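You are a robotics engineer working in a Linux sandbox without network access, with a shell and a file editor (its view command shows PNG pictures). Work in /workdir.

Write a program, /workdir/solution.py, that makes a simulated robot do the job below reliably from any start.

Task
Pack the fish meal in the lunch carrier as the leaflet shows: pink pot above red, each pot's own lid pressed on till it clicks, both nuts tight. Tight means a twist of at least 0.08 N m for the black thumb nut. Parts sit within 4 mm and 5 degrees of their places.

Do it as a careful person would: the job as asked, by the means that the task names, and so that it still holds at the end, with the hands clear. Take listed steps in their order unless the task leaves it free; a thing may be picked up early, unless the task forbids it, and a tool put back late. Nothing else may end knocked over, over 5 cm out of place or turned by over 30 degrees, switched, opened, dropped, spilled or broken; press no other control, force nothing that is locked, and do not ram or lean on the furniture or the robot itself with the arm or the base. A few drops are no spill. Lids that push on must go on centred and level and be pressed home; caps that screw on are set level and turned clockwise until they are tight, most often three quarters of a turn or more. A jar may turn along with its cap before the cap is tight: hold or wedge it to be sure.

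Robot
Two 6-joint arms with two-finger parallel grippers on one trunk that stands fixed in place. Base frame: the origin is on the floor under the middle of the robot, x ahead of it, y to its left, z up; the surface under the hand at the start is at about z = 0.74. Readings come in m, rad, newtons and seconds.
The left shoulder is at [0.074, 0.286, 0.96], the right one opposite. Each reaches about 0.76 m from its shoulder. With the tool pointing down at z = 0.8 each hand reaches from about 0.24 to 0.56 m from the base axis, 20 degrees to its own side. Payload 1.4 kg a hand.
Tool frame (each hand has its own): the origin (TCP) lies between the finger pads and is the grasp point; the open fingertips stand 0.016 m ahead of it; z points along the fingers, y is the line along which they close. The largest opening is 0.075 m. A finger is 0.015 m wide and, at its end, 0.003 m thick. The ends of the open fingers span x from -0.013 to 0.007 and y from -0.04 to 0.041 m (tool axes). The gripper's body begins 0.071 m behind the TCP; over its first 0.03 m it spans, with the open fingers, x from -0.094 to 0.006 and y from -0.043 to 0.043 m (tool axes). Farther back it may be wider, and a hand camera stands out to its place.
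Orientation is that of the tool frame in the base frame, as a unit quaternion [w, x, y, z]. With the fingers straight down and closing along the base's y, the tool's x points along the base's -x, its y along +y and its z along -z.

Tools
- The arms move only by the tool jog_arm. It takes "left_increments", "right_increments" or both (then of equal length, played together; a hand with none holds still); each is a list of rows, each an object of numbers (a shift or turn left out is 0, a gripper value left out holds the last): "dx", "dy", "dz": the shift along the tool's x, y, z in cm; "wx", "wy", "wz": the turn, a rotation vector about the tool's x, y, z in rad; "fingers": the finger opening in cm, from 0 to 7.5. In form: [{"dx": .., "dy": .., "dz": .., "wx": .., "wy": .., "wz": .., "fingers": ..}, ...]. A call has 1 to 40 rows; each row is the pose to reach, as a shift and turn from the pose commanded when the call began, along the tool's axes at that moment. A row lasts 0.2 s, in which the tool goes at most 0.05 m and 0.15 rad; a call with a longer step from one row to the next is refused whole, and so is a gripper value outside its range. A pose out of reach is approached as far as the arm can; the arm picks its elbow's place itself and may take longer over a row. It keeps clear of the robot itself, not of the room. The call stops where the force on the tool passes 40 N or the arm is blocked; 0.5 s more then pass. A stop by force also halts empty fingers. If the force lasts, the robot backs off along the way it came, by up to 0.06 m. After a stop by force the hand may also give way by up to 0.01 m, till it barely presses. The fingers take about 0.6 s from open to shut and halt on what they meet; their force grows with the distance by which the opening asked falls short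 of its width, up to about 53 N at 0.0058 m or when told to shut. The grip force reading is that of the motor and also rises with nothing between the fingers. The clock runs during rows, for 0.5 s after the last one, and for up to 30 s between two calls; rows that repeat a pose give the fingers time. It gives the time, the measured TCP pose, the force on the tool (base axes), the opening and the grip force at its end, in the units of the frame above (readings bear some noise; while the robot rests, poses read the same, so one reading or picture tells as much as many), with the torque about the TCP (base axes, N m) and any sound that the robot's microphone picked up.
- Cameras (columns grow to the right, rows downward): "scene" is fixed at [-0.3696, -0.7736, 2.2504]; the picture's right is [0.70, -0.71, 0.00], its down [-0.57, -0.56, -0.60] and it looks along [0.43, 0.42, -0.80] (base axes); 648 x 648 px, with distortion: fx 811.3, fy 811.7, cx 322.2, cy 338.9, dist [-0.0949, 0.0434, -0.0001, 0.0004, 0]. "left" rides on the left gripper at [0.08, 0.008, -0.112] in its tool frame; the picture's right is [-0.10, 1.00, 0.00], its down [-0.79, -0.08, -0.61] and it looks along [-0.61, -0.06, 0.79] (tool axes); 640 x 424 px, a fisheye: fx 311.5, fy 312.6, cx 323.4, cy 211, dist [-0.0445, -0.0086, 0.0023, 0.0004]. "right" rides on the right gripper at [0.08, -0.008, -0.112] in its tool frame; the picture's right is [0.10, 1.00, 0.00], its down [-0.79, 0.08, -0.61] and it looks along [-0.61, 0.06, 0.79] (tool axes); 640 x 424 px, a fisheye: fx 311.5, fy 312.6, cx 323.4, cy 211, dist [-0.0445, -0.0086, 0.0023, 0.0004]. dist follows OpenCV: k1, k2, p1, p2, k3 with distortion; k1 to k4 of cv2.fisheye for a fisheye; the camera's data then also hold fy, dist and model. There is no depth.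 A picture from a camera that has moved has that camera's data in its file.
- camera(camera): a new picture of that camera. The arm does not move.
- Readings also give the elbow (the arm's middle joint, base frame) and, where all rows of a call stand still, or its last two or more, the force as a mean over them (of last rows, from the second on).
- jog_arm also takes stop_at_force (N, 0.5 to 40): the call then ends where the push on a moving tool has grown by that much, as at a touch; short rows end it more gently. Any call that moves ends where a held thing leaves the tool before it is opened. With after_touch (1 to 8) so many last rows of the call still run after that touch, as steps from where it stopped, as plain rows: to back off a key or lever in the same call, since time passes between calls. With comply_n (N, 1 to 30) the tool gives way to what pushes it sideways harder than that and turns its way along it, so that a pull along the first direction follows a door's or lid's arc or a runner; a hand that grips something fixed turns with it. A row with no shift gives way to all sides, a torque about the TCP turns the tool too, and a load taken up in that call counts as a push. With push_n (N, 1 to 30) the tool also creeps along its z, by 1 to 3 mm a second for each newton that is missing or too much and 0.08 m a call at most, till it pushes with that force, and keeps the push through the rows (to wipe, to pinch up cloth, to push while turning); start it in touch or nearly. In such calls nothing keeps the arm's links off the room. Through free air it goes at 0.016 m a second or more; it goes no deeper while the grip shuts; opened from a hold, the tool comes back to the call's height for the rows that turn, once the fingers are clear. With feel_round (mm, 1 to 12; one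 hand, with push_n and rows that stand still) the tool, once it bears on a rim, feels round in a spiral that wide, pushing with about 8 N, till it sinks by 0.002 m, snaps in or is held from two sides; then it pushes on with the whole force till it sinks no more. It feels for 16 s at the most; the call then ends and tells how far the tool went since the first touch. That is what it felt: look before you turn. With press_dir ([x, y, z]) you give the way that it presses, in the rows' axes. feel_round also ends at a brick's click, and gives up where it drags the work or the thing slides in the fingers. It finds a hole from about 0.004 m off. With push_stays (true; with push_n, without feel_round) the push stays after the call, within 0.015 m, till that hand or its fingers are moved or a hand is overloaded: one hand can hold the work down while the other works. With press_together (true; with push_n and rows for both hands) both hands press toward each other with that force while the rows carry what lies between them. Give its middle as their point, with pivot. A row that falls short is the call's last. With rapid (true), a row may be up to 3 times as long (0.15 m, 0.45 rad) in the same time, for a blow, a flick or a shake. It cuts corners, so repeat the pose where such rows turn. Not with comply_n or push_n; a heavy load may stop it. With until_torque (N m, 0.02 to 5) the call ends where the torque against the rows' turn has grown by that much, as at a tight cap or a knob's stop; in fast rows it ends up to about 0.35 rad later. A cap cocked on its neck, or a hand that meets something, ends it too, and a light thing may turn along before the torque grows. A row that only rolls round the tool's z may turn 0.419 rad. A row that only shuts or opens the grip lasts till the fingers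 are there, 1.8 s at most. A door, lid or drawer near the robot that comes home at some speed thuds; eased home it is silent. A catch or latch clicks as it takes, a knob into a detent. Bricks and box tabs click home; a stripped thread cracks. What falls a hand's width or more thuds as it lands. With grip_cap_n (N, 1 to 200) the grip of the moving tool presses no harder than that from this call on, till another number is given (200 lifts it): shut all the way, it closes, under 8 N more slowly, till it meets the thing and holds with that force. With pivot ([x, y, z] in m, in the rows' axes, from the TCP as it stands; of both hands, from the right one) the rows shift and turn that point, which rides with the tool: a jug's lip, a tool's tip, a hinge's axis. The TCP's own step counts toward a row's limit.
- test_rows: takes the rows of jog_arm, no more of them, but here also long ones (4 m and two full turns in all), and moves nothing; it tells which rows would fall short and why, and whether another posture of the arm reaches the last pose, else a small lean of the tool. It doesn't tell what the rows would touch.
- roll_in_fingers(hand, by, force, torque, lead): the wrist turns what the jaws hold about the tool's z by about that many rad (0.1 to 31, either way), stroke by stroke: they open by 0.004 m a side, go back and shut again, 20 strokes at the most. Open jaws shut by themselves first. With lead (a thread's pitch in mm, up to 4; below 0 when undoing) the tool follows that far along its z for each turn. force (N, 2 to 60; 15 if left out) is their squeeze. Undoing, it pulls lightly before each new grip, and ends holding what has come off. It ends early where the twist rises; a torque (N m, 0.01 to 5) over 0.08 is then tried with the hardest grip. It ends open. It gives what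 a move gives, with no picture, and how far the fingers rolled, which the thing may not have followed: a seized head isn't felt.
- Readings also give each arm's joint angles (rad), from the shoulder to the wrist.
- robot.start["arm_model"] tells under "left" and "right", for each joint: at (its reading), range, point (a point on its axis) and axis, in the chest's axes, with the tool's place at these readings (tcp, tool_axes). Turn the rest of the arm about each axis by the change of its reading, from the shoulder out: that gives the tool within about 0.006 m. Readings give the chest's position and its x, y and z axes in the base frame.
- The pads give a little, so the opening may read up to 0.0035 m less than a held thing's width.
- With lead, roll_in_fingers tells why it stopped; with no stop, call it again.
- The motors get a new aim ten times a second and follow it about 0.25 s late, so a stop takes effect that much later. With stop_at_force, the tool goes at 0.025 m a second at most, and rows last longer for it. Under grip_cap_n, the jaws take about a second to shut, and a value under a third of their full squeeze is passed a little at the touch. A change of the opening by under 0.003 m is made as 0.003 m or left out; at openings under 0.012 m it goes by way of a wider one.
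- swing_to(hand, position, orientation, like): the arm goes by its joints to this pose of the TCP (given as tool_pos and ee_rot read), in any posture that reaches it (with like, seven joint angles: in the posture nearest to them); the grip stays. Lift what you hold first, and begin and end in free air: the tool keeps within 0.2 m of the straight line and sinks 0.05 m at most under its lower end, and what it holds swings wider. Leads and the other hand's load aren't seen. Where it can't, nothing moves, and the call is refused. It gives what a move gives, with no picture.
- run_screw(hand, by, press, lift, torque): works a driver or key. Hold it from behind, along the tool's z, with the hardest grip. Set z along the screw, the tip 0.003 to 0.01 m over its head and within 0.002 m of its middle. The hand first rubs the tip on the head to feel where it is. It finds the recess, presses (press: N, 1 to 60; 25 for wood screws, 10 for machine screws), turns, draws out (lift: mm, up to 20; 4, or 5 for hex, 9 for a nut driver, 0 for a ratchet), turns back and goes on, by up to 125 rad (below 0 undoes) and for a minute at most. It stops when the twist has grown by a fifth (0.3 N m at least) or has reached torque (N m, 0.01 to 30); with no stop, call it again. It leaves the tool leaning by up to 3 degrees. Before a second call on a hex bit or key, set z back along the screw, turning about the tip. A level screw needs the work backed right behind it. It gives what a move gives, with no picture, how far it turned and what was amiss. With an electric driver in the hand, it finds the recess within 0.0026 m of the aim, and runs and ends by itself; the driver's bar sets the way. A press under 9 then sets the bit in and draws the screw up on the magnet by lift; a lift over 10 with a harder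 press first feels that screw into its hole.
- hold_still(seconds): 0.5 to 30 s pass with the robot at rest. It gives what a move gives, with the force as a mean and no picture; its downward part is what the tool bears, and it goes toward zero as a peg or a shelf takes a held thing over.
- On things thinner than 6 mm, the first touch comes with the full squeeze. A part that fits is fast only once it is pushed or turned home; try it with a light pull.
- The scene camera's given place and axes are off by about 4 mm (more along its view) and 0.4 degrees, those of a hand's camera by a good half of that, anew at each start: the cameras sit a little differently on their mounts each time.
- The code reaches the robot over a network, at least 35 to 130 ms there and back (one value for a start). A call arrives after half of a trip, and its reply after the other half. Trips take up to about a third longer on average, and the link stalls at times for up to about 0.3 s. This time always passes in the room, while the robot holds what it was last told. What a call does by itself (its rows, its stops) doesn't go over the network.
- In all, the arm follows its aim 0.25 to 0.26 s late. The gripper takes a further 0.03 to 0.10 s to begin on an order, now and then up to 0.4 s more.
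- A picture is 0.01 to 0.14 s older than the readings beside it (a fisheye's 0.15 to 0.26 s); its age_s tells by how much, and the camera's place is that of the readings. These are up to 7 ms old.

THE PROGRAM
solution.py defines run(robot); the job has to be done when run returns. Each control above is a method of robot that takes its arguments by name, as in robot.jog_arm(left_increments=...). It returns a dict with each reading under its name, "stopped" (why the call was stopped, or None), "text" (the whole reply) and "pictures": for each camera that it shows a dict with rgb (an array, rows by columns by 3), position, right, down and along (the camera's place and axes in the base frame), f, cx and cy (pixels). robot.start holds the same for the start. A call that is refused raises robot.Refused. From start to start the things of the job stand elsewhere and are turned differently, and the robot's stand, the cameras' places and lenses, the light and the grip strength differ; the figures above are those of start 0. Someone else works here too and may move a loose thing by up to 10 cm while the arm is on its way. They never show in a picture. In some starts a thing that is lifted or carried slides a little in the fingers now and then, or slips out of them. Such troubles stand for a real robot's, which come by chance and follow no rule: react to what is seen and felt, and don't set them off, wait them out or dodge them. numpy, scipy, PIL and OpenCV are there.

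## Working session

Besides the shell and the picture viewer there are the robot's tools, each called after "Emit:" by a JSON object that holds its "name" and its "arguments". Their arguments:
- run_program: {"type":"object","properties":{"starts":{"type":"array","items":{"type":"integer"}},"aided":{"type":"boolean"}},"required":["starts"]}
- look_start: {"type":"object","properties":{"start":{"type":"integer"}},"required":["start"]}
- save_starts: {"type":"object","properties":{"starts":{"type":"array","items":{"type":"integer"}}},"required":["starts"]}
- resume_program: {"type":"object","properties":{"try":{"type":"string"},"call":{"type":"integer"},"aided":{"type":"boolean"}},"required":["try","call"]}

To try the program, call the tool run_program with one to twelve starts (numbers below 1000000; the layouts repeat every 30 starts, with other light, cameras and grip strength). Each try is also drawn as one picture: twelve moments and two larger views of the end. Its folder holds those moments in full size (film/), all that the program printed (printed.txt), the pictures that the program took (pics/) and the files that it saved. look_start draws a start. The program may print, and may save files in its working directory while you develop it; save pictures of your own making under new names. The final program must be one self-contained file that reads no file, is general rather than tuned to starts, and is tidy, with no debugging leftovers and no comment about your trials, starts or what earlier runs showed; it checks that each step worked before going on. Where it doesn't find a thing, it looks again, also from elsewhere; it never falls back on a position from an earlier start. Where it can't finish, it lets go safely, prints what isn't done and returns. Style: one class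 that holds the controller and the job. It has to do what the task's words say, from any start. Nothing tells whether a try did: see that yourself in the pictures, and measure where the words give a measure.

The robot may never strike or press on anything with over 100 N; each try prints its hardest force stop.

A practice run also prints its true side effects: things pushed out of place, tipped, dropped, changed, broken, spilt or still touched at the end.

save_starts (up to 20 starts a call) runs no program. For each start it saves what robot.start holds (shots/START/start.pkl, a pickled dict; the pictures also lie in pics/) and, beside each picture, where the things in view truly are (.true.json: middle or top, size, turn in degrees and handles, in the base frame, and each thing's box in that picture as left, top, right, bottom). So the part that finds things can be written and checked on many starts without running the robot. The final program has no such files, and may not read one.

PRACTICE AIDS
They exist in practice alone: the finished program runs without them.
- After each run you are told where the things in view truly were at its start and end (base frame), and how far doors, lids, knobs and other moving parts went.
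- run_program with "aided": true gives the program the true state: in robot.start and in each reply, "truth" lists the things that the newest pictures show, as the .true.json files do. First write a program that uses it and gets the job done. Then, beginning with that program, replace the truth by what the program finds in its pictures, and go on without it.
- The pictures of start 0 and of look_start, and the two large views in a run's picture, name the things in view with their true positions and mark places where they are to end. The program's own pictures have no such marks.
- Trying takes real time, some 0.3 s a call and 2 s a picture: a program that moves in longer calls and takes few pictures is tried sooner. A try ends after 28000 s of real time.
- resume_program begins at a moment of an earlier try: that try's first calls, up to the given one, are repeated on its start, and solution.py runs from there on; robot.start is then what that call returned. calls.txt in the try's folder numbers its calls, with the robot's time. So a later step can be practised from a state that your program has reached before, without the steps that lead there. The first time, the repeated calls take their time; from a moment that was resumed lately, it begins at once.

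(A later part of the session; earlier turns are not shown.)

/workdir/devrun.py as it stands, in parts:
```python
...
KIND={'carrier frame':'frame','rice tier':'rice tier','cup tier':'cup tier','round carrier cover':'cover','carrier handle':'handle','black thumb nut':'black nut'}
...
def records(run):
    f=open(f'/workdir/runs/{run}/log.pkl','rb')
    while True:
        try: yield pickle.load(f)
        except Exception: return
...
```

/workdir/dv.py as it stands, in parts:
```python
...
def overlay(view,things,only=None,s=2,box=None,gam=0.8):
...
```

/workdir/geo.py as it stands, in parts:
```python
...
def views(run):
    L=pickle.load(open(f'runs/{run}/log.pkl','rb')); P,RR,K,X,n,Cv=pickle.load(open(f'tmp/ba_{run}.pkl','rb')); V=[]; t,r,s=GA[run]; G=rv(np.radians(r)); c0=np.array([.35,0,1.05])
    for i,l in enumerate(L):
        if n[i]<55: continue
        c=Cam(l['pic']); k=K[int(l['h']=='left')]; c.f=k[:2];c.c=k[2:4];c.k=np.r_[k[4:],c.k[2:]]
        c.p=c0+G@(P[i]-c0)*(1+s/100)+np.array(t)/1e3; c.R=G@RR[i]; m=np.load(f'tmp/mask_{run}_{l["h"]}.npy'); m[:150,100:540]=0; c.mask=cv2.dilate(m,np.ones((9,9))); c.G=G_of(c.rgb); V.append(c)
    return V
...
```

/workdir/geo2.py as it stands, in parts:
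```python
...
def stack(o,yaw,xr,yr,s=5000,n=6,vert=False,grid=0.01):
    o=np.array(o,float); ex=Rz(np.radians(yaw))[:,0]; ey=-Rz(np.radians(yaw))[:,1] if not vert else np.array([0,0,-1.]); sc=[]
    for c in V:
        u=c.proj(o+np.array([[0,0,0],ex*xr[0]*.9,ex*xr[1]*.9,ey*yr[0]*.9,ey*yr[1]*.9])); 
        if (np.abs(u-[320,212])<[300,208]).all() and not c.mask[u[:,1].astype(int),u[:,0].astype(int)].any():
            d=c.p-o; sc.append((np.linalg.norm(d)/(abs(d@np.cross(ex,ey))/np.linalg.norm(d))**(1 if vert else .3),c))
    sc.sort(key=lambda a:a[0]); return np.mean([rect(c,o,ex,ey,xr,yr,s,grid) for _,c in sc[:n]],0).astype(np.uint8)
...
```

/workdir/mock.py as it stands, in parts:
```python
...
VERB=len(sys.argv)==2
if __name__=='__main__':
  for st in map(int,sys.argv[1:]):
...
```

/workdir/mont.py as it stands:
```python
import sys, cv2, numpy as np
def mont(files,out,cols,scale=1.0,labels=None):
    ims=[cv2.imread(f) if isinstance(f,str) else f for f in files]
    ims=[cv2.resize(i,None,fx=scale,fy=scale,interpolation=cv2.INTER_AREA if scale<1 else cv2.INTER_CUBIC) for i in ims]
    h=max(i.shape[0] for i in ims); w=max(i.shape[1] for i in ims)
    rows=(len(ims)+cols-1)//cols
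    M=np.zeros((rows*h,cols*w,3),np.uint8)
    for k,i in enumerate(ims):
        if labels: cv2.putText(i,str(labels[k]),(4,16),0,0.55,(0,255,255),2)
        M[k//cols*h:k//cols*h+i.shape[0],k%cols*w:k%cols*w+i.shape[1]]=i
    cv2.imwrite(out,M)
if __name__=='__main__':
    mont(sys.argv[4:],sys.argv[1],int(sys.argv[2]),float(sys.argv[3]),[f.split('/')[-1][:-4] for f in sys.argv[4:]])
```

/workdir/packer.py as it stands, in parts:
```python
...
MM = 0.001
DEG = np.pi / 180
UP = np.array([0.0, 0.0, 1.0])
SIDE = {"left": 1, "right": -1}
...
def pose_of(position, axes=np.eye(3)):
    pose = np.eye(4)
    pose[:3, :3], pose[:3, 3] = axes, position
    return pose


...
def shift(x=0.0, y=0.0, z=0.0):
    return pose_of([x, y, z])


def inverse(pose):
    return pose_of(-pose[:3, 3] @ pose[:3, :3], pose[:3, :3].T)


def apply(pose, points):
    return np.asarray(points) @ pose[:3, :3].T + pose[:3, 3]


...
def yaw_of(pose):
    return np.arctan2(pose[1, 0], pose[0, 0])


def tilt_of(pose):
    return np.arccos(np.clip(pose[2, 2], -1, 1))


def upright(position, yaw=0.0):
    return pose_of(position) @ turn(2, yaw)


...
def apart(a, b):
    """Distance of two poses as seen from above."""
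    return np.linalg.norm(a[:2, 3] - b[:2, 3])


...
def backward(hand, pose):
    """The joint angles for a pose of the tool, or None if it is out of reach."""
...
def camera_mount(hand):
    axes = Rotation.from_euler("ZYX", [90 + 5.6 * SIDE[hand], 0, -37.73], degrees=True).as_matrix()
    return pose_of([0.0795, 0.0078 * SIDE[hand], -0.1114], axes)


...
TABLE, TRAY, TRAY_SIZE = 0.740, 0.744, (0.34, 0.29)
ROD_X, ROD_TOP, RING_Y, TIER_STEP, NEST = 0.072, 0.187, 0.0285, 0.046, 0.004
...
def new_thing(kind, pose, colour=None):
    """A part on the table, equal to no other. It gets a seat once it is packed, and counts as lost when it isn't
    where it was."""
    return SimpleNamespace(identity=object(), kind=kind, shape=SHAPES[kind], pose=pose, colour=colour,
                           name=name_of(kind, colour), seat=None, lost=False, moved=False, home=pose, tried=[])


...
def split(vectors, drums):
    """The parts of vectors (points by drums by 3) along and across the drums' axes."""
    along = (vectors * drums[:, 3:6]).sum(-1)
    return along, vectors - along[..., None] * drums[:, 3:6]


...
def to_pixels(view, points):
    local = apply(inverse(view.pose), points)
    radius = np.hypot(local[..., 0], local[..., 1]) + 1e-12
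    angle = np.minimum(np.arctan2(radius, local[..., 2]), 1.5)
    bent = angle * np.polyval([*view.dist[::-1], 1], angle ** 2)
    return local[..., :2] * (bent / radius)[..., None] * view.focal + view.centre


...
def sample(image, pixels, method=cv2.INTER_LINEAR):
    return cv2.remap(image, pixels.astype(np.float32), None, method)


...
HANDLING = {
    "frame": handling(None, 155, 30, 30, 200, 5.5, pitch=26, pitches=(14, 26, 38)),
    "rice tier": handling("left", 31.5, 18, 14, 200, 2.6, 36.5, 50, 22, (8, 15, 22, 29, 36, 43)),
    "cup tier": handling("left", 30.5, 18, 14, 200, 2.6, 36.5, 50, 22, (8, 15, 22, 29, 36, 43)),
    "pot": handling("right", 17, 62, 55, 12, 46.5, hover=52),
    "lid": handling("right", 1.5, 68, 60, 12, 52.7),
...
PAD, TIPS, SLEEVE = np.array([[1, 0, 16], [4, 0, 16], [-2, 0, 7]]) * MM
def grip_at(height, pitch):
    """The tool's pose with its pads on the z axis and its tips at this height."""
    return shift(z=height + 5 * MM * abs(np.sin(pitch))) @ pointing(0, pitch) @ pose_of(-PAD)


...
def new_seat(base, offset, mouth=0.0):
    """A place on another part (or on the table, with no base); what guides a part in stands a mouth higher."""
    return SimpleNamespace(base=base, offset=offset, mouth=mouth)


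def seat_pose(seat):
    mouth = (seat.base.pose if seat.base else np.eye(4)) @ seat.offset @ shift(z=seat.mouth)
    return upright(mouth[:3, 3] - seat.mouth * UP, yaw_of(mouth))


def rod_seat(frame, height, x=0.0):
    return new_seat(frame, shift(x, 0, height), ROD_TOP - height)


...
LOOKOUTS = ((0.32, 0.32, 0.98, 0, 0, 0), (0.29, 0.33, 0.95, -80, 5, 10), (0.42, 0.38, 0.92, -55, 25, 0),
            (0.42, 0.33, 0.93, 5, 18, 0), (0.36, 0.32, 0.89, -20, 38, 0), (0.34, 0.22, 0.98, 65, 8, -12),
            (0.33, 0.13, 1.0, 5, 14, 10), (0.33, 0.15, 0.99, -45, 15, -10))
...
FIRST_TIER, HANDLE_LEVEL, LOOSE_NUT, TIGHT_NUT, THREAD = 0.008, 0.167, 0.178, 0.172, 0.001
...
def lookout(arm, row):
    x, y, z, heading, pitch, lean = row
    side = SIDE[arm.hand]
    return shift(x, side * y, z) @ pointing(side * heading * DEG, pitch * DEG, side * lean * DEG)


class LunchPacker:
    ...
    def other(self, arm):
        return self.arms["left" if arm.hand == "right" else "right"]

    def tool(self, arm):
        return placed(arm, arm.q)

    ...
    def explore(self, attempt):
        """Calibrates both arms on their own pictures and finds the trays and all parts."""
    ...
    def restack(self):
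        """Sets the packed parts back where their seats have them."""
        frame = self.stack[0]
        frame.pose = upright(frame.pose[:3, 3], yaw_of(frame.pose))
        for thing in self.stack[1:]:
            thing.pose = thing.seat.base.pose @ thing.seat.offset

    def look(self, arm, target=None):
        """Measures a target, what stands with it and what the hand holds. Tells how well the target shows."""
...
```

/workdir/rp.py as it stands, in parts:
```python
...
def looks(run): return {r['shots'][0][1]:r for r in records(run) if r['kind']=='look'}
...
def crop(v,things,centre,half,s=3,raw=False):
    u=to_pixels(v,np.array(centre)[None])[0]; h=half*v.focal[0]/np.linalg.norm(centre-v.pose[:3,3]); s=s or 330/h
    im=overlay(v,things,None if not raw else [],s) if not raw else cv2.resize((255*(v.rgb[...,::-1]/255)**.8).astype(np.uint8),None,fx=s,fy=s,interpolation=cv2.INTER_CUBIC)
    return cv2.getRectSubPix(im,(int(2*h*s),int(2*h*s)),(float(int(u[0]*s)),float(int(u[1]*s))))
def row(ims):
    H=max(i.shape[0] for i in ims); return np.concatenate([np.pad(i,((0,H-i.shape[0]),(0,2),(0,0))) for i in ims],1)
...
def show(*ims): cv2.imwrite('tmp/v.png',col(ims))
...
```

```bash
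cd /workdir; cat t69.py t72.py; cat dv.py | head -60; ls -la tmp/*.pkl; ls runs/*/log.pkl | tr '\n' ' ' | sed 's/runs\///g; s/\/log.pkl//g'
```

```text
"""cache held-nut looks near the rod (after-state + aside view pose)"""
import sys,glob
from rp import *
out=[]
for run in sorted(sum([glob.glob(f'runs/{r}_start*') for r in sys.argv[2:]],[])):
    run=run[5:]; seg=0; cnt=0; was=False
    for k,r in looks(run).items():
        a=pickle.loads(r['state']); arm=a['arms'][r['hand']]
        ok=bool(arm.held and arm.held.kind=='nut' and len(r['shots'])==2)
        if ok and not was: seg+=1; cnt=0
        was=ok
        if not ok: continue
        cnt+=1
        if cnt in(2,3,4,5,8,12): out.append((run,seg,k))
print(len(out)); pickle.dump(out,open('tmp/nutlooks.pkl','wb'))
"""sequential replay of held-nut looks with the new code"""
import sys,glob
from rp import *
part=int(sys.argv[1]); res=[]
runs=sorted(sum([glob.glob(f'runs/{r}_start*') for r in ('023','024')],[]))[part::2]
def zerr(h,F,T):
    tn=[t for t in T if KIND.get(t['name'])=='nut']
    if not tn: return np.nan
    tn=min(tn,key=lambda t:np.linalg.norm(np.array(t['centre'])-h.pose[:3,3]))
    return (apply(inverse(F.pose),apply(h.pose,[0,0,.0075]))[2]-(tn['centre'][2]-.740))*1e3-.4
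for run in runs:
    run=run[5:]; seg=0; cnt=0; was=False
    for k,r in looks(run).items():
        a=pickle.loads(r['after']); arm=a['arms'][r['hand']]
        ok=bool(arm.held and arm.held.kind=='nut' and len(r['shots'])==2)
        if ok and not was: seg+=1; cnt=0; g=None
        was=ok
        if not ok or run=='023_start16' and seg>2: continue
        cnt+=1
        if cnt>12: continue
        o=Off(run,k)
        if g is not None: o.arm.grasp=g
        o.go(); g=o.arm.grasp.copy()
        res.append((run,seg,cnt,zerr(arm.held,a['stack'][0],o.T),zerr(o.arm.held,o.stack[0],o.T)))
pickle.dump(res,open(f'tmp/seq{part}.pkl','wb'))
"""dev helpers for the vision core"""
import pickle, time
from base import logpics, cal12
from packer import *
from mont import mont
np.set_printoptions(precision=2,suppress=True,linewidth=200)
KIND={'carrier frame':'frame','rice tier':'rice tier','cup tier':'cup tier','round carrier cover':'cover','carrier handle':'handle','black thumb nut':'nut'}
def from_truth(t):
    n=t['name']; k=KIND.get(n) or n.split()[-1]; col=n.split()[0] if k in('pot','lid','nut') else None
    th=new_thing(k,upright([t['centre'][0],t['centre'][1],t['centre'][2]-SHAPES[k].height/2],t['yaw']*DEG),col); th.t=t
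    if t['tilt']==0: th.pose[2,3]=t['foot_top_z'][0]
    return th
def logview(c):
    hands=[(pose_of(*c.tool[h]),c.r[h+'_gripper_width']) for h in SIDE]
    v=new_view(c.d,pose_of(c.p,c.R),hands); v.hand=c.h; v.tools=dict(zip(SIDE,hands)); return v
def overlay(view,things,only=None,s=2,box=None,gam=0.8):
    im=cv2.resize((255*(view.rgb[...,::-1]/255)**gam).astype(np.uint8),None,fx=s,fy=s,interpolation=cv2.INTER_CUBIC); D=drums_of(things)
    for t in (only or things):
        l=outline(t,view,D)
        if l:
            m=edge_match(l,view.edges[0])[0]
            for u,k in zip(l.pixels,m): cv2.circle(im,tuple(np.round(((u+.5)*s-.5)*16).astype(int)),14,(0,255,255) if k>0.35 else (255,0,255),-1,cv2.LINE_AA,4)
    c=cv2.findContours(cv2.resize(view.mask,None,fx=s,fy=s,interpolation=cv2.INTER_NEAREST),cv2.RETR_LIST,cv2.CHAIN_APPROX_NONE)[0]; cv2.drawContours(im,c,-1,(255,128,0))
    return im if box is None else im[int(box[1]*s):int(box[3]*s),int(box[0]*s):int(box[2]*s)].copy()
def known(t): return t['name'] in KIND or t['name'].split()[-1] in('pot','lid')
-rw-r--r-- 1 agent agent 269692222 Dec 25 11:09 tmp/D.pkl
-rw-r--r-- 1 agent agent     12889 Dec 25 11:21 tmp/S0.pkl
-rw-r--r-- 1 agent agent     12889 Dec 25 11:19 tmp/S1.pkl
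-rw-r--r-- 1 agent agent     12889 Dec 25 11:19 tmp/S11.pkl
-rw-r--r-- 1 agent agent     12889 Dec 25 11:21 tmp/S12.pkl
-rw-r--r-- 1 agent agent     12889 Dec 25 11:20 tmp/S14.pkl
-rw-r--r-- 1 agent agent     12889 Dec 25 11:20 tmp/S15.pkl
-rw-r--r-- 1 agent agent     12889 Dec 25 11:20 tmp/S18.pkl
-rw-r--r-- 1 agent agent     12877 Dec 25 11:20 tmp/S2.pkl
-rw-r--r-- 1 agent agent     12877 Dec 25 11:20 tmp/S5.pkl
-rw-r--r-- 1 agent agent     12877 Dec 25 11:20 tmp/S6.pkl
-rw-r--r-- 1 agent agent     12889 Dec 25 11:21 tmp/S7.pkl
-rw-r--r-- 1 agent agent     12889 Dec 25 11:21 tmp/S9.pkl
-rw-r--r-- 1 agent agent     12468 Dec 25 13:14 tmp/V018_start1.pkl
-rw-r--r-- 1 agent agent     12468 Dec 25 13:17 tmp/V018_start11.pkl
-rw-r--r-- 1 agent agent     12468 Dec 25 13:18 tmp/V018_start14.pkl
-rw-r--r-- 1 agent agent     12244 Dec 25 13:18 tmp/V018_start15.pkl
-rw-r--r-- 1 agent agent     12468 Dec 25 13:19 tmp/V018_start18.pkl
-rw-r--r-- 1 agent agent     12468 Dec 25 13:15 tmp/V018_start2.pkl
-rw-r--r-- 1 agent agent     12456 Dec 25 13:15 tmp/V018_start5.pkl
-rw-r--r-- 1 agent agent     10878 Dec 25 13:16 tmp/V018_start6.pkl
-rw-r--r-- 1 agent agent     12244 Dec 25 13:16 tmp/V018_start7.pkl
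-rw-r--r-- 1 agent agent     12468 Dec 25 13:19 tmp/V019_start0.pkl
-rw-r--r-- 1 agent agent     12468 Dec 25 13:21 tmp/V019_start12.pkl
-rw-r--r-- 1 agent agent     10866 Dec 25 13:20 tmp/V019_start3.pkl
-rw-r--r-- 1 agent agent     12245 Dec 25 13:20 tmp/V019_start9.pkl
-rw-r--r-- 1 agent agent 138958506 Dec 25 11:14 tmp/VT.pkl
-rw-r--r-- 1 agent agent     59122 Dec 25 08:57 tmp/ba_005_start0.pkl
-rw-r--r-- 1 agent agent     60802 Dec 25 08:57 tmp/ba_005_start12.pkl
-rw-r--r-- 1 agent agent      1993 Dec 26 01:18 tmp/nutlooks.pkl
-rw-r--r-- 1 agent agent  44558002 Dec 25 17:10 tmp/nuts.pkl
-rw-r--r-- 1 agent agent    982719 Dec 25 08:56 tmp/pose_005_start0.pkl
-rw-r--r-- 1 agent agent    912868 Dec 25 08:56 tmp/pose_005_start12.pkl
-rw-r--r-- 1 agent agent    150526 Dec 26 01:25 tmp/scan0.pkl
-rw-r--r-- 1 agent agent    152104 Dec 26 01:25 tmp/scan1.pkl
-rw-r--r-- 1 agent agent      8193 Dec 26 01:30 tmp/seq0.pkl
-rw-r--r-- 1 agent agent      6769 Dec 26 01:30 tmp/seq1.pkl
-rw-r--r-- 1 agent agent    631920 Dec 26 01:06 tmp/snaps.pkl
-rw-r--r-- 1 agent agent  15207098 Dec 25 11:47 tmp/tops.pkl
-rw-r--r-- 1 agent agent      1730 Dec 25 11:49 tmp/trays.pkl
005_start0 005_start12 007_start12 008_start12 009_start12 010_start12 011_start12 012_start12 013_start0 013_start12 015_start12 016_start12 017_start12 018_start0 018_start1 018_start11 018_start12 018_start14 018_start15 018_start18 018_start2 018_start5 018_start6 018_start7 018_start9 019_start0 019_start12 019_start3 019_start9 020_start12 021_start0 021_start1 021_start12 021_start2 021_start3 021_start9 022_start10 022_start11 022_start13 022_start32 022_start39 022_start4 022_start5 022_start6 022_start7 022_start8 023_start14 023_start15 023_start16 023_start17 023_start18 023_start19 023_start31 023_start35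 023_start62 023_start69 024_start30 024_start33 024_start34 024_start36 024_start37 024_start38 024_start41 024_start43 024_start46 024_start47 027_start43 029_start43 
```

```bash
cd /workdir && cat > ul.py <<'E'
"""offline looks on unlogged runs"""
import sys,glob,json,os
from rp import *
cv2.setNumThreads(1)
class Un(LunchPacker):
    def __init__(s,run):
        s.run=run; s.F=sorted(glob.glob(f'runs/{run}/pics/*.png'),key=lambda f:int(f.split('/')[-1].split('_')[0]))[3:]
        s.arms={h:SimpleNamespace(hand=h,fix=np.zeros(15),mount=camera_mount(h),trim=np.zeros(6),load=(0.,PAD),held=None,grasp=None,width=.075) for h in SIDE}
        s.things,s.stack,s.trays=[],[],[]; s.views=[]
        for i in (1,9): s.load(i)
        s.arms['right'].q=backward('right',lookout(s.arms['right'],LOOKOUTS[0]))
        for a in s.arms.values(): a.sent=a.q; a.aim=s.tool(a)
        c=f'tmp/un_{run}.pkl'
        if not os.path.exists(c):
            s.explore(0); pickle.dump({h:(a.fix,a.mount) for h,a in s.arms.items()},open(c,'wb'))
        for h,(f,m) in pickle.load(open(c,'rb')).items(): s.arms[h].fix,s.arms[h].mount=f,m
        s.things=[]
    def load(s,i):
        f=s.F[i-1]; d=json.load(open(f[:-3]+'json')); d['rgb']=cv2.imread(f)[...,::-1].copy(); h=f.split('_')[-1][:-4]
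        T=pose_of(d['position'],np.array([d['right'],d['down'],d['along']]).T)@inverse(camera_mount(h))
        s.arms[h].q=backward(h,T); return h,d
    def take_over(s,a): pass
    def use(s,h,*a): return s.arms[h]
    def survey(s,arm,v):
        out=[]; o=s.other(arm); o.q=backward(o.hand,lookout(o,LOOKOUTS[0]))
        for i in range(8):
            h,d=s.load(1+i+8*(arm.hand=='right')); assert h==arm.hand
            out.append((d,arm.q,[(s.tool(e),e.width) for e in s.arms.values()]))
        return out
    def at(s,i):
        s.pics=dict(s.load(k) for k in (i,i+1)); s.views=[]
    def shoot(s,arm): return s.pics[arm.hand],arm.q,[(s.tool(e),e.width) for e in s.arms.values()]
    def view(s,arm,shot=None):
        v=super().view(arm,shot); s.views.append(v); return v
    def build(s,pose,nuts=()):
        f=new_thing('frame',pose); f.seat=new_seat(None,pose); s.stack=[f]
        def add(k,seat,c=None):
            t=new_thing(k,pose,c); t.seat=seat; s.stack.append(t); return t
        add('rice tier',rod_seat(f,FIRST_TIER))
        for l in (1,2): t=add('cup tier',rod_seat(f,FIRST_TIER+l*TIER_STEP))
        add('cover',new_seat(t,shift(z=TIER_STEP))); add('handle',rod_seat(f,HANDLE_LEVEL))
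        for x in nuts: add('nut',rod_seat(f,TIGHT_NUT,x),'black')
        s.restack(); s.things=list(s.stack)
    def hold(s,pitch):
        a=s.arms['right']; n=new_thing('nut',np.eye(4),'black'); a.held=n; a.grip=grip_at(HANDLING['nut'].tips,pitch); a.grasp=inverse(a.grip); a.width=.025; s.arms['left'].width=.014; s.things.append(n); return n
E
cat > t76.py <<'E'
from ul import *
run,first,last,nuts=sys.argv[1],int(sys.argv[2]),int(sys.argv[3]),int(sys.argv[4])
u=Un(run); a=u.arms['right']; u.at(first+6); T=u.tool(a); rod=apply(T,PAD)
pitch=np.arcsin(-T[2,0]); best=[]
for yaw in np.arange(-70,-30,4)*DEG:
    u.at(first); u.build(upright([rod[0],rod[1],TABLE],yaw)@shift(ROD_X),[ROD_X]*nuts); n=u.hold(pitch)
    best.append((u.look(a,u.stack[0]),yaw,u.stack[0].pose,a.grasp)); print('%.0f %.2f'%(yaw/DEG,best[-1][0]),yaw_of(best[-1][2])/DEG,best[-1][2][:3,3]*1e3)
_,_,pose,grasp=max(best,key=lambda b:b[0]); pickle.dump((pose,grasp,pitch),open(f'tmp/un_{run}_{first}.pkl','wb'))
E
(time python3 t76.py 030_start74 342 0 1 > tmp/a.txt 2>&1 &  python3 t76.py 030_start75 274 0 0 > tmp/b.txt 2>&1; wait); cat tmp/a.txt tmp/b.txt
```

```text
-70 0.22 -65.58430815755418 [346.66   3.03 742.12]
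-66 0.22 -64.42119160258055 [345.57   3.16 742.6 ]
-62 0.31 -48.81325346514688 [345.07   6.74 740.82]
-58 0.32 -48.72863927619062 [345.88   6.89 741.62]
-54 0.32 -48.431677103622135 [345.94   6.84 741.39]
-50 0.32 -48.28662029852725 [346.     7.15 741.26]
-46 0.33 -48.322713683224976 [345.82   7.28 740.97]
-42 0.32 -48.28798330519077 [345.89   7.23 741.25]
-38 0.24 -39.85752891604278 [345.08   4.22 742.93]
-34 0.21 -43.56995932020088 [346.26   5.95 741.5 ]
-70 0.13 -74.25567425043775 [315.48   9.32 739.8 ]
-66 0.23 -64.52770744633234 [338.31  24.45 742.8 ]
-62 0.22 -61.05756764737008 [338.19  25.93 742.07]
-58 0.23 -62.52174881798505 [337.75  24.83 742.69]
-54 0.35 -46.205939397057 [337.29  25.86 742.08]
-50 0.34 -46.13116668423883 [337.22  26.09 742.09]
-46 0.35 -46.190251661525394 [337.21  25.77 742.15]
-42 0.36 -45.921957708425275 [337.27  25.69 742.28]
-38 0.36 -46.20102407028506 [338.06  24.57 742.16]
-34 0.35 -46.224449865831666 [337.23  26.09 741.9 ]
real	0m50.816s
user	0m50.205s
sys	0m0.395s
```

```bash
cd /workdir && cat > t77.py <<'E'
from ul import *
run,first,last,nuts=sys.argv[1],int(sys.argv[2]),int(sys.argv[3]),int(sys.argv[4])
u=Un(run); a=u.arms['right']; pose,grasp,pitch=pickle.load(open(f'tmp/un_{run}_{first}.pkl','rb'))
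u.build(pose,[ROD_X]*nuts); n=u.hold(pitch); a.grasp=grasp; A=[];B=[]
seat=rod_seat(u.stack[0],LOOSE_NUT,-ROD_X)
for i in range(first,last,2):
    u.at(i); s=u.look(a,u.stack[0]); miss=(n.pose-seat_pose(seat))[:3,3]*1e3
    print(i,'%.2f'%s,'miss',miss,'lat %.1f'%(miss@u.tool(a)[:3,1]),u.stack[0].pose[:3,3]*1e3,'yaw %.1f tilt %.1f'%(yaw_of(u.stack[0].pose)/DEG,tilt_of(u.stack[0].pose)/DEG))
    c=apply(u.stack[0].pose,[-ROD_X,0,.185])
    A.append(crop(u.views[0],u.things,c,.03,None)[::2,::2]); B.append(crop(u.views[1],u.things,c,.03,None)[::2,::2])
    if i==first+4: W=[overlay(v,u.things,None,1.5)[:520] for v in u.views]
show(row(W),row(A[:6]),row(B[:6]))
E
python3 t77.py 030_start74 342 356 1
```

```text
342 0.33 miss [-3.33 -5.66 28.37] lat 4.6 [346.01   7.19 741.32] yaw -48.3 tilt 1.8
344 0.32 miss [-1.07  0.98 20.45] lat 1.1 [347.47   6.26 740.81] yaw -48.6 tilt 1.5
346 0.31 miss [-0.46  0.88 15.09] lat 0.5 [347.7    4.65 740.82] yaw -48.9 tilt 1.2
348 0.31 miss [ 1.86 -0.83 12.04] lat -1.5 [346.22   6.51 741.18] yaw -48.9 tilt 1.4
350 0.31 miss [-1.44  1.01 11.85] lat 1.3 [346.09   6.35 741.03] yaw -48.6 tilt 1.3
352 0.31 miss [-3.09  1.5  11.94] lat 2.8 [347.66   4.26 740.91] yaw -49.3 tilt 1.2
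354 0.31 miss [ 1.06  0.24 11.72] lat -1.0 [347.57   5.72 741.44] yaw -48.8 tilt 1.5
```

View /workdir/tmp/v.png

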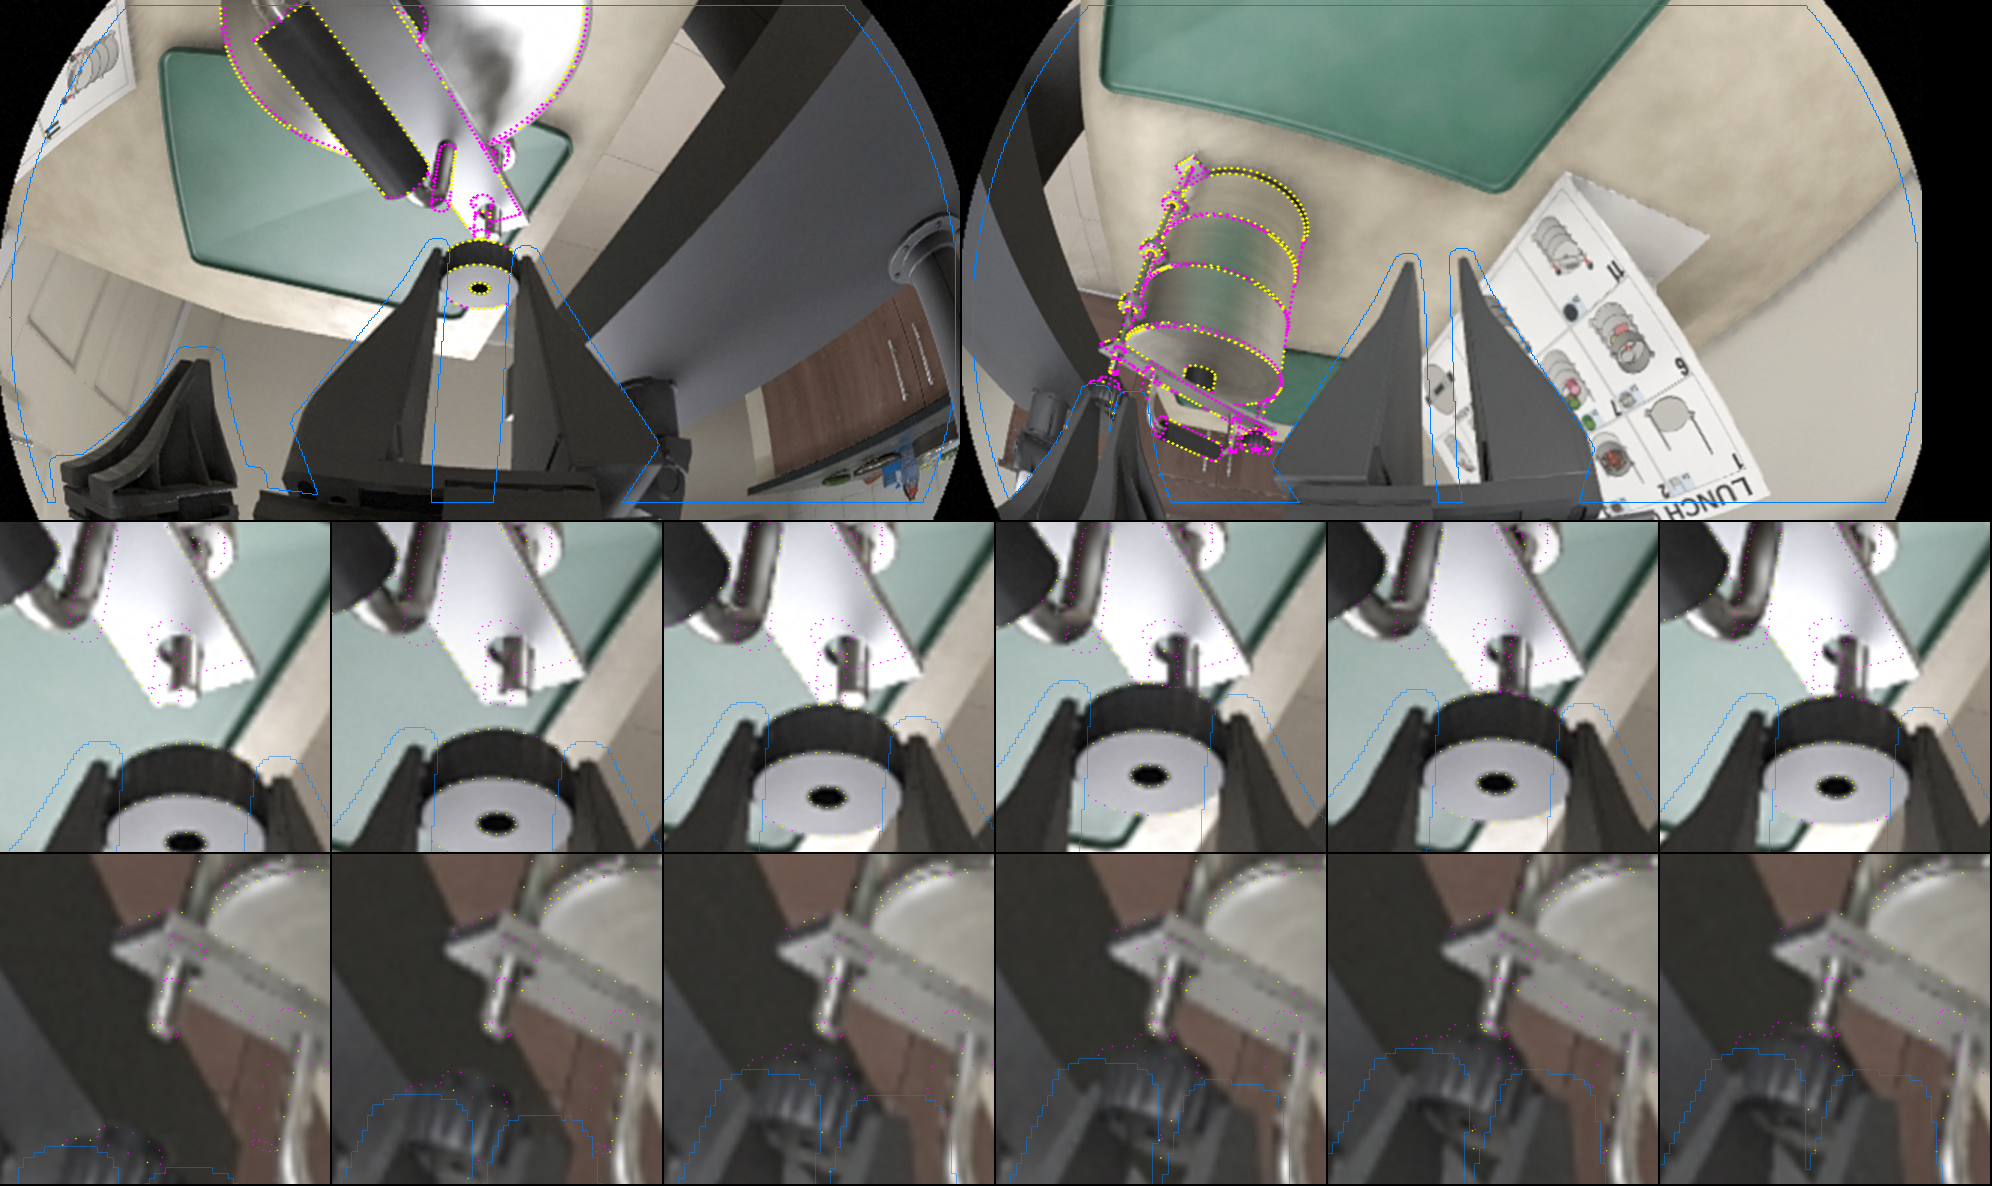

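```bash
cd /workdir && cat > t78.py <<'E'
"""cache held-nut looks: things after locate, views (small), truth"""
import sys,glob
from ul import *
import packer
part=int(sys.argv[1]); res=[]
def keep(tag,o,T):
    vs=[SimpleNamespace(rgb=v.rgb,pose=v.pose.copy(),focal=v.focal,centre=v.centre,dist=v.dist,mask=v.mask) for v in o.views]
    res.append((tag,pickle.dumps((o.things,o.stack,o.arms['right'].held,o.tool(o.arms['right']))),vs,T))
runs=sorted(sum([glob.glob(f'runs/{r}_start*') for r in ('023','024','027')],[]))[part::2]
for run in runs:
    run=run[5:]; seg=0; cnt=0; was=False
    for k,r in looks(run).items():
        if len(r['shots'])!=2: was=False; continue
        a=pickle.loads(r['after']); arm=a['arms'][r['hand']]
        ok=bool(arm.held and arm.held.kind=='nut')
        if ok and not was: seg+=1; cnt=0
        was=ok
        if not ok or seg>2: continue
        cnt+=1
        if cnt not in (2,3,4): continue
        o=Off(run,k); o.go(); keep((run,seg,cnt,k),o,o.T)
if part==1:
    run,first='030_start74',342
    u=Un(run); a=u.arms['right']; pose,grasp,pitch=pickle.load(open(f'tmp/un_{run}_{first}.pkl','rb'))
    u.build(pose,[ROD_X]); n=u.hold(pitch); a.grasp=grasp
    for i in range(first,356,2):
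        u.at(i); u.look(a,u.stack[0]); keep((run,2,(i-first)//2+1,i),u,[])
pickle.dump(res,open(f'tmp/rod{part}.pkl','wb')); print(len(res))
E
time (python3 t78.py 0 & python3 t78.py 1; wait); python3 - <<'E'
import pickle
r=pickle.load(open('/workdir/tmp/rod0.pkl','rb'))[0]
print([t for t in r[3] if 'frame' in t['name'] or 'nut' in t['name']][:3])
E
```

```text
63
67
[{'name': 'carrier frame', 'centre': [0.34, -0.002, 0.833], 'size': [0.164, 0.126, 0.187], 'yaw': 132.0, 'tilt': 0, 'foot_top_z': [0.74, 0.927]}, {'name': 'black thumb nut', 'centre': [0.309, -0.47, 0.751], 'size': [0.026, 0.026, 0.015], 'yaw': -90.0, 'tilt': 0, 'foot_top_z': [0.744, 0.759]}, {'name': 'black thumb nut', 'centre': [0.387, -0.054, 0.945], 'size': [0.026, 0.026, 0.015], 'yaw': 173.0, 'tilt': 0, 'foot_top_z': [0.937, 0.952]}]
real	1m53.014s
user	3m40.043s
sys	0m1.803s
```

```bash
cd /workdir && cat > t79.py <<'E'
from rp import *
D=sum([pickle.load(open(f'tmp/rod{p}.pkl','rb')) for p in (0,1)],[])
def prep(d):
    tag,st,vs,T=d; things,stack,nut,tool=pickle.loads(st); F=stack[0]
    x=min((ROD_X,-ROD_X),key=lambda x:apart(F.pose@shift(x),nut.pose)); top=apply(F.pose,[x,0,ROD_TOP])
    tr=None
    tf=[t for t in T if 'frame' in t['name']]; tn=[t for t in T if KIND.get(t['name'])=='nut']
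    if tf and tn:
        tn=min(tn,key=lambda t:np.linalg.norm(np.array(t['centre'])-nut.pose[:3,3])); P=upright(tf[0]['centre'],tf[0]['yaw']*DEG)
        rod=min((apply(P,[s*ROD_X,0,.0935]) for s in (1,-1)),key=lambda p:np.linalg.norm(p-top))
        tr=apply(nut.pose,[0,0,.0075])+rod-tn['centre']
    return SimpleNamespace(tag=tag,things=things,stack=stack,nut=nut,tool=tool,F=F,x=x,top=top,true=tr,views=vs)
def across(v,p):
    a=np.cross(p-v.pose[:3,3],UP); return a/np.linalg.norm(a)
if __name__=='__main__':
    ims=[]; vi=int(sys.argv[1]); 
    for d in D:
        e=prep(d)
        if e.tag[2]!=int(sys.argv[2]) and e.true is not None: continue
        v=e.views[vi]; a=across(v,e.top); X,Z=np.meshgrid(np.arange(-11,11,1/7)*MM,np.arange(8,-22,-1/7)*MM)
        im=sample(v.rgb[...,::-1].copy(),to_pixels(v,e.top+X[...,None]*a+Z[...,None]*UP),cv2.INTER_CUBIC); im=(255*(im/255)**.7).astype(np.uint8)
        for s in(-2.65,2.65): im[::6,int((11+s)*7)]=(0,255,255)
        if e.true is not None: cv2.circle(im,(int((11+(e.true-e.top)@a/MM)*7),56),2,(0,0,255),-1)
        cv2.putText(im,'%s %d'%(e.tag[0][9:],e.tag[1]),(2,12),0,.45,(0,255,0)); ims.append(im)
    show(*[row(ims[i:i+12]) for i in range(0,len(ims),12)])
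E
sed -i 's/^from rp import \*/import sys\nfrom rp import */' t79.py; python3 t79.py 0 3; cp tmp/v.png tmp/v0.png; python3 t79.py 1 3
```

```text
(no output)
```

View /workdir/tmp/v0.png

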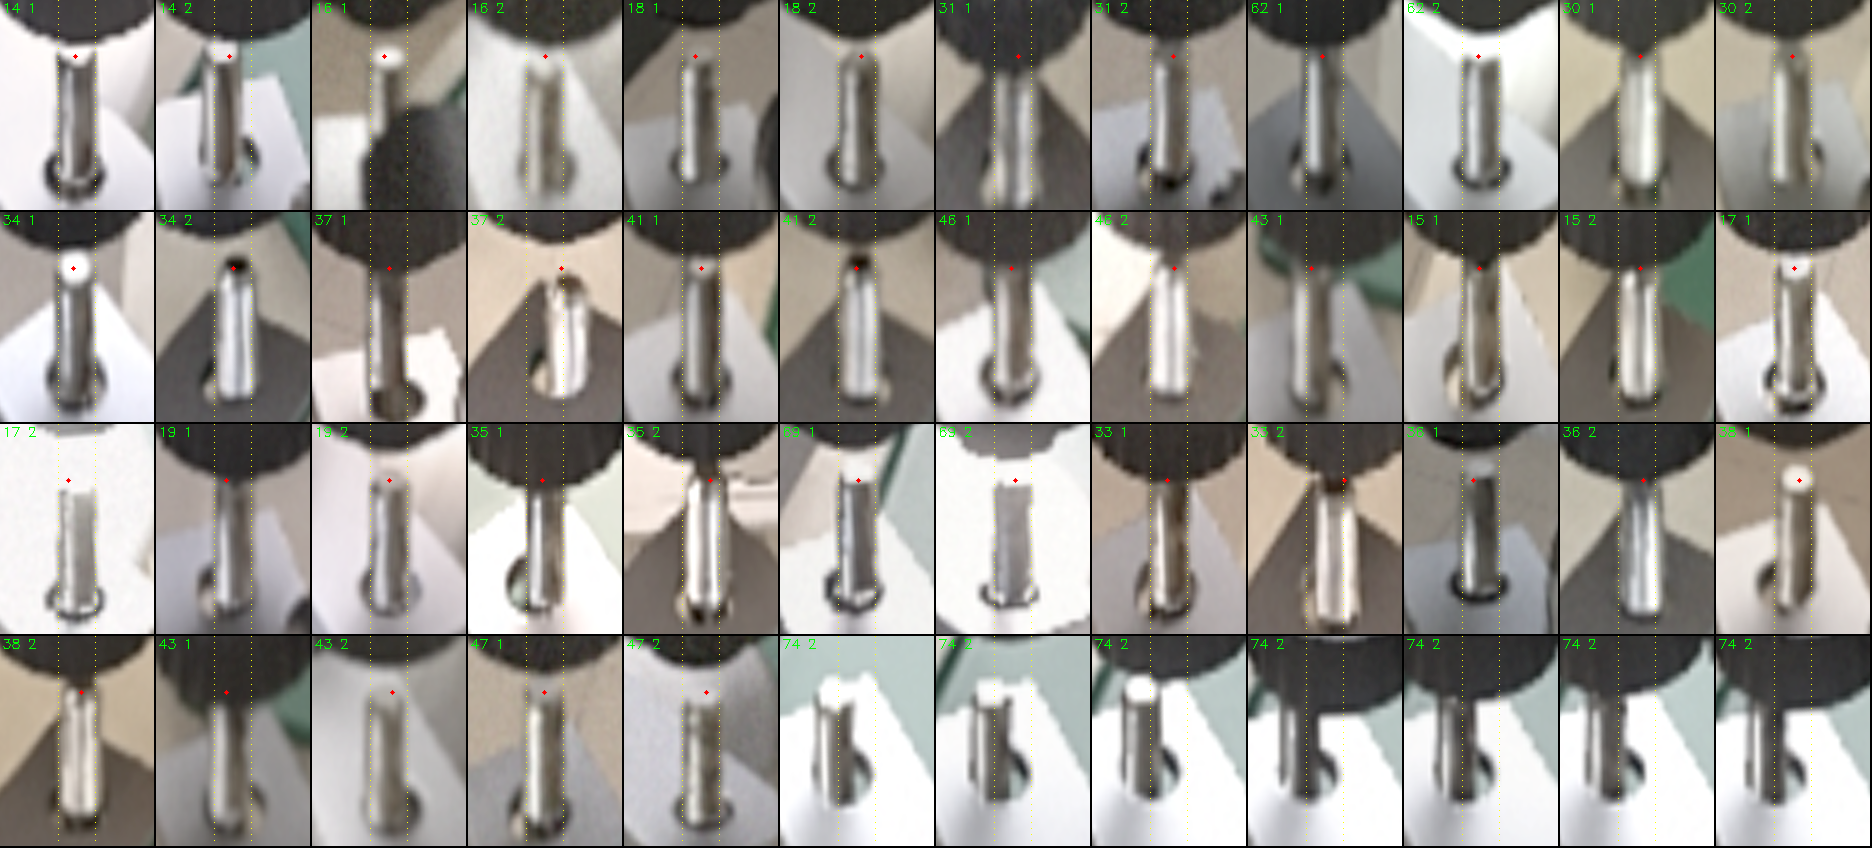

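View /workdir/tmp/v.png

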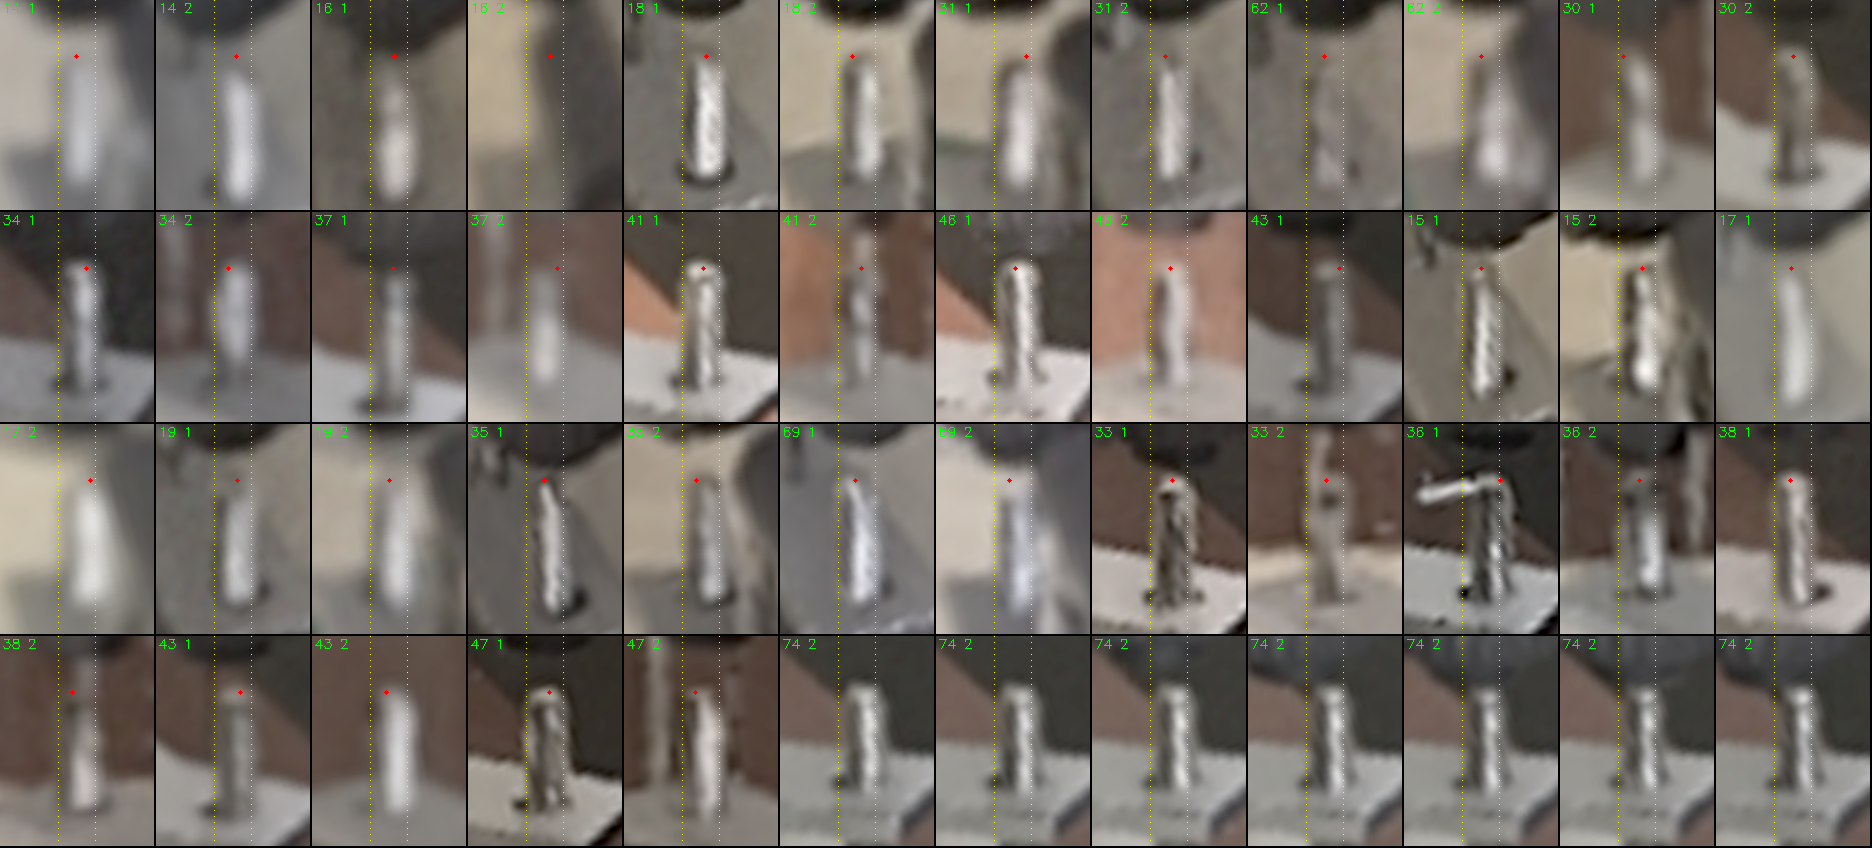

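```bash
cd /workdir && cat > t80.py <<'E'
from t79 import *
def strip(e,v,lo=-15,hi=-1):
    a=across(v,e.top); xs=np.arange(-48,49)*.25; pts=e.top+xs[:,None]*MM*a+(np.arange(lo,hi,.5)*MM)[:,None,None]*UP
    col=sample(v.rgb.astype(np.float32),to_pixels(v,pts),cv2.INTER_CUBIC)
    return xs,col,a
def m1(e,v):
    xs,col,a=strip(e,v); g=np.linalg.norm(np.median(np.gradient(col,axis=1),axis=0),axis=1)
    g=g/(g+K)
    st=np.arange(-22,23)*.25; d=np.abs(xs-st[:,None])
    w=np.exp(-((d-2.6)/.45)**2/2)+WI*(d<2.2)-WO*((d>3.5)&(d<6))
    sc=w@g-PR*st**2
    return st[sc.argmax()],sc,a
E_=[prep(d) for d in D]
import itertools
for K,WI,WO,PR in itertools.product((1,3),(0,.2),(.3,.6),(.02,)):
    r=[];o=[]
    for e in E_:
        s,sc,a=m1(e,e.views[0])
        if e.true is None: o.append(s)
        else: r.append(((e.true-e.top)@a/MM,s,e.tag))
    t=np.array([x[0] for x in r]); s=np.array([x[1] for x in r])
    print(K,WI,WO,PR,'before %.2f max %.1f after %.2f max %.1f'%(np.sqrt((t**2).mean()),abs(t).max(),np.sqrt(((t-s)**2).mean()),abs(t-s).max()),o,[(x[2][0][9:],x[2][1:3],round(x[0],1),x[1]) for x in r if abs(x[0]-x[1])>1.4])
E
python3 t80.py | sed 's/np.float64//g'
```

```text
1 0 0.3 0.02 before 1.02 max 4.3 after 0.65 max 2.2 [(-3.25), (-3.0), (-3.75), (-3.75), (-3.75), (-4.5), (-4.0)] [('14', (2, 3), (-0.5), (-2.0)), ('19', (1, 2), (-1.7), (0.5)), ('19', (1, 4), (-1.2), (0.5)), ('43', (2, 2), (0.5), (-1.0))]
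1 0 0.6 0.02 before 1.02 max 4.3 after 0.68 max 2.2 [(-3.25), (-3.25), (-4.0), (-3.75), (-4.0), (-4.5), (-4.25)] [('14', (2, 3), (-0.5), (-2.0)), ('16', (1, 4), (-1.2), (-3.25)), ('19', (1, 2), (-1.7), (0.5)), ('19', (1, 4), (-1.2), (0.25)), ('43', (2, 2), (0.5), (-1.0)), ('43', (2, 3), (0.4), (-1.0))]
1 0.2 0.3 0.02 before 1.02 max 4.3 after 0.65 max 2.2 [(-3.25), (-3.0), (-3.75), (-3.75), (-3.75), (-4.5), (-4.0)] [('14', (2, 3), (-0.5), (-2.0)), ('19', (1, 2), (-1.7), (0.5)), ('19', (1, 4), (-1.2), (0.5)), ('43', (2, 2), (0.5), (-1.0))]
1 0.2 0.6 0.02 before 1.02 max 4.3 after 0.67 max 2.2 [(-3.25), (-3.25), (-4.0), (-3.75), (-4.0), (-4.5), (-4.25)] [('14', (2, 3), (-0.5), (-2.0)), ('16', (1, 4), (-1.2), (-3.25)), ('19', (1, 2), (-1.7), (0.5)), ('19', (1, 4), (-1.2), (0.25)), ('43', (2, 2), (0.5), (-1.0))]
3 0 0.3 0.02 before 1.02 max 4.3 after 0.74 max 2.8 [(-3.25), (-3.0), (-4.0), (-3.5), (-3.5), (-4.5), (-3.75)] [('14', (2, 3), (-0.5), (-2.0)), ('16', (1, 3), (-0.7), (-3.5)), ('16', (1, 4), (-1.2), (-3.5)), ('19', (1, 2), (-1.7), (0.5)), ('19', (1, 4), (-1.2), (0.5))]
3 0 0.6 0.02 before 1.02 max 4.3 after 0.73 max 2.8 [(-3.25), (-3.0), (-4.0), (-3.75), (-3.75), (-4.5), (-4.0)] [('14', (2, 3), (-0.5), (-2.0)), ('16', (1, 3), (-0.7), (-3.5)), ('16', (1, 4), (-1.2), (-3.5)), ('19', (1, 2), (-1.7), (0.5)), ('19', (1, 4), (-1.2), (0.5))]
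3 0.2 0.3 0.02 before 1.02 max 4.3 after 0.68 max 2.2 [(-3.25), (-3.0), (-4.0), (-3.5), (-3.5), (-4.5), (-3.75)] [('14', (2, 3), (-0.5), (-2.0)), ('16', (1, 4), (-1.2), (-3.25)), ('19', (1, 2), (-1.7), (0.5)), ('19', (1, 4), (-1.2), (0.5))]
3 0.2 0.6 0.02 before 1.02 max 4.3 after 0.72 max 2.8 [(-3.25), (-3.25), (-4.0), (-3.75), (-3.75), (-4.5), (-3.75)] [('14', (2, 3), (-0.5), (-2.0)), ('16', (1, 3), (-0.7), (-3.5)), ('16', (1, 4), (-1.2), (-3.25)), ('19', (1, 2), (-1.7), (0.5)), ('19', (1, 4), (-1.2), (0.5))]
```

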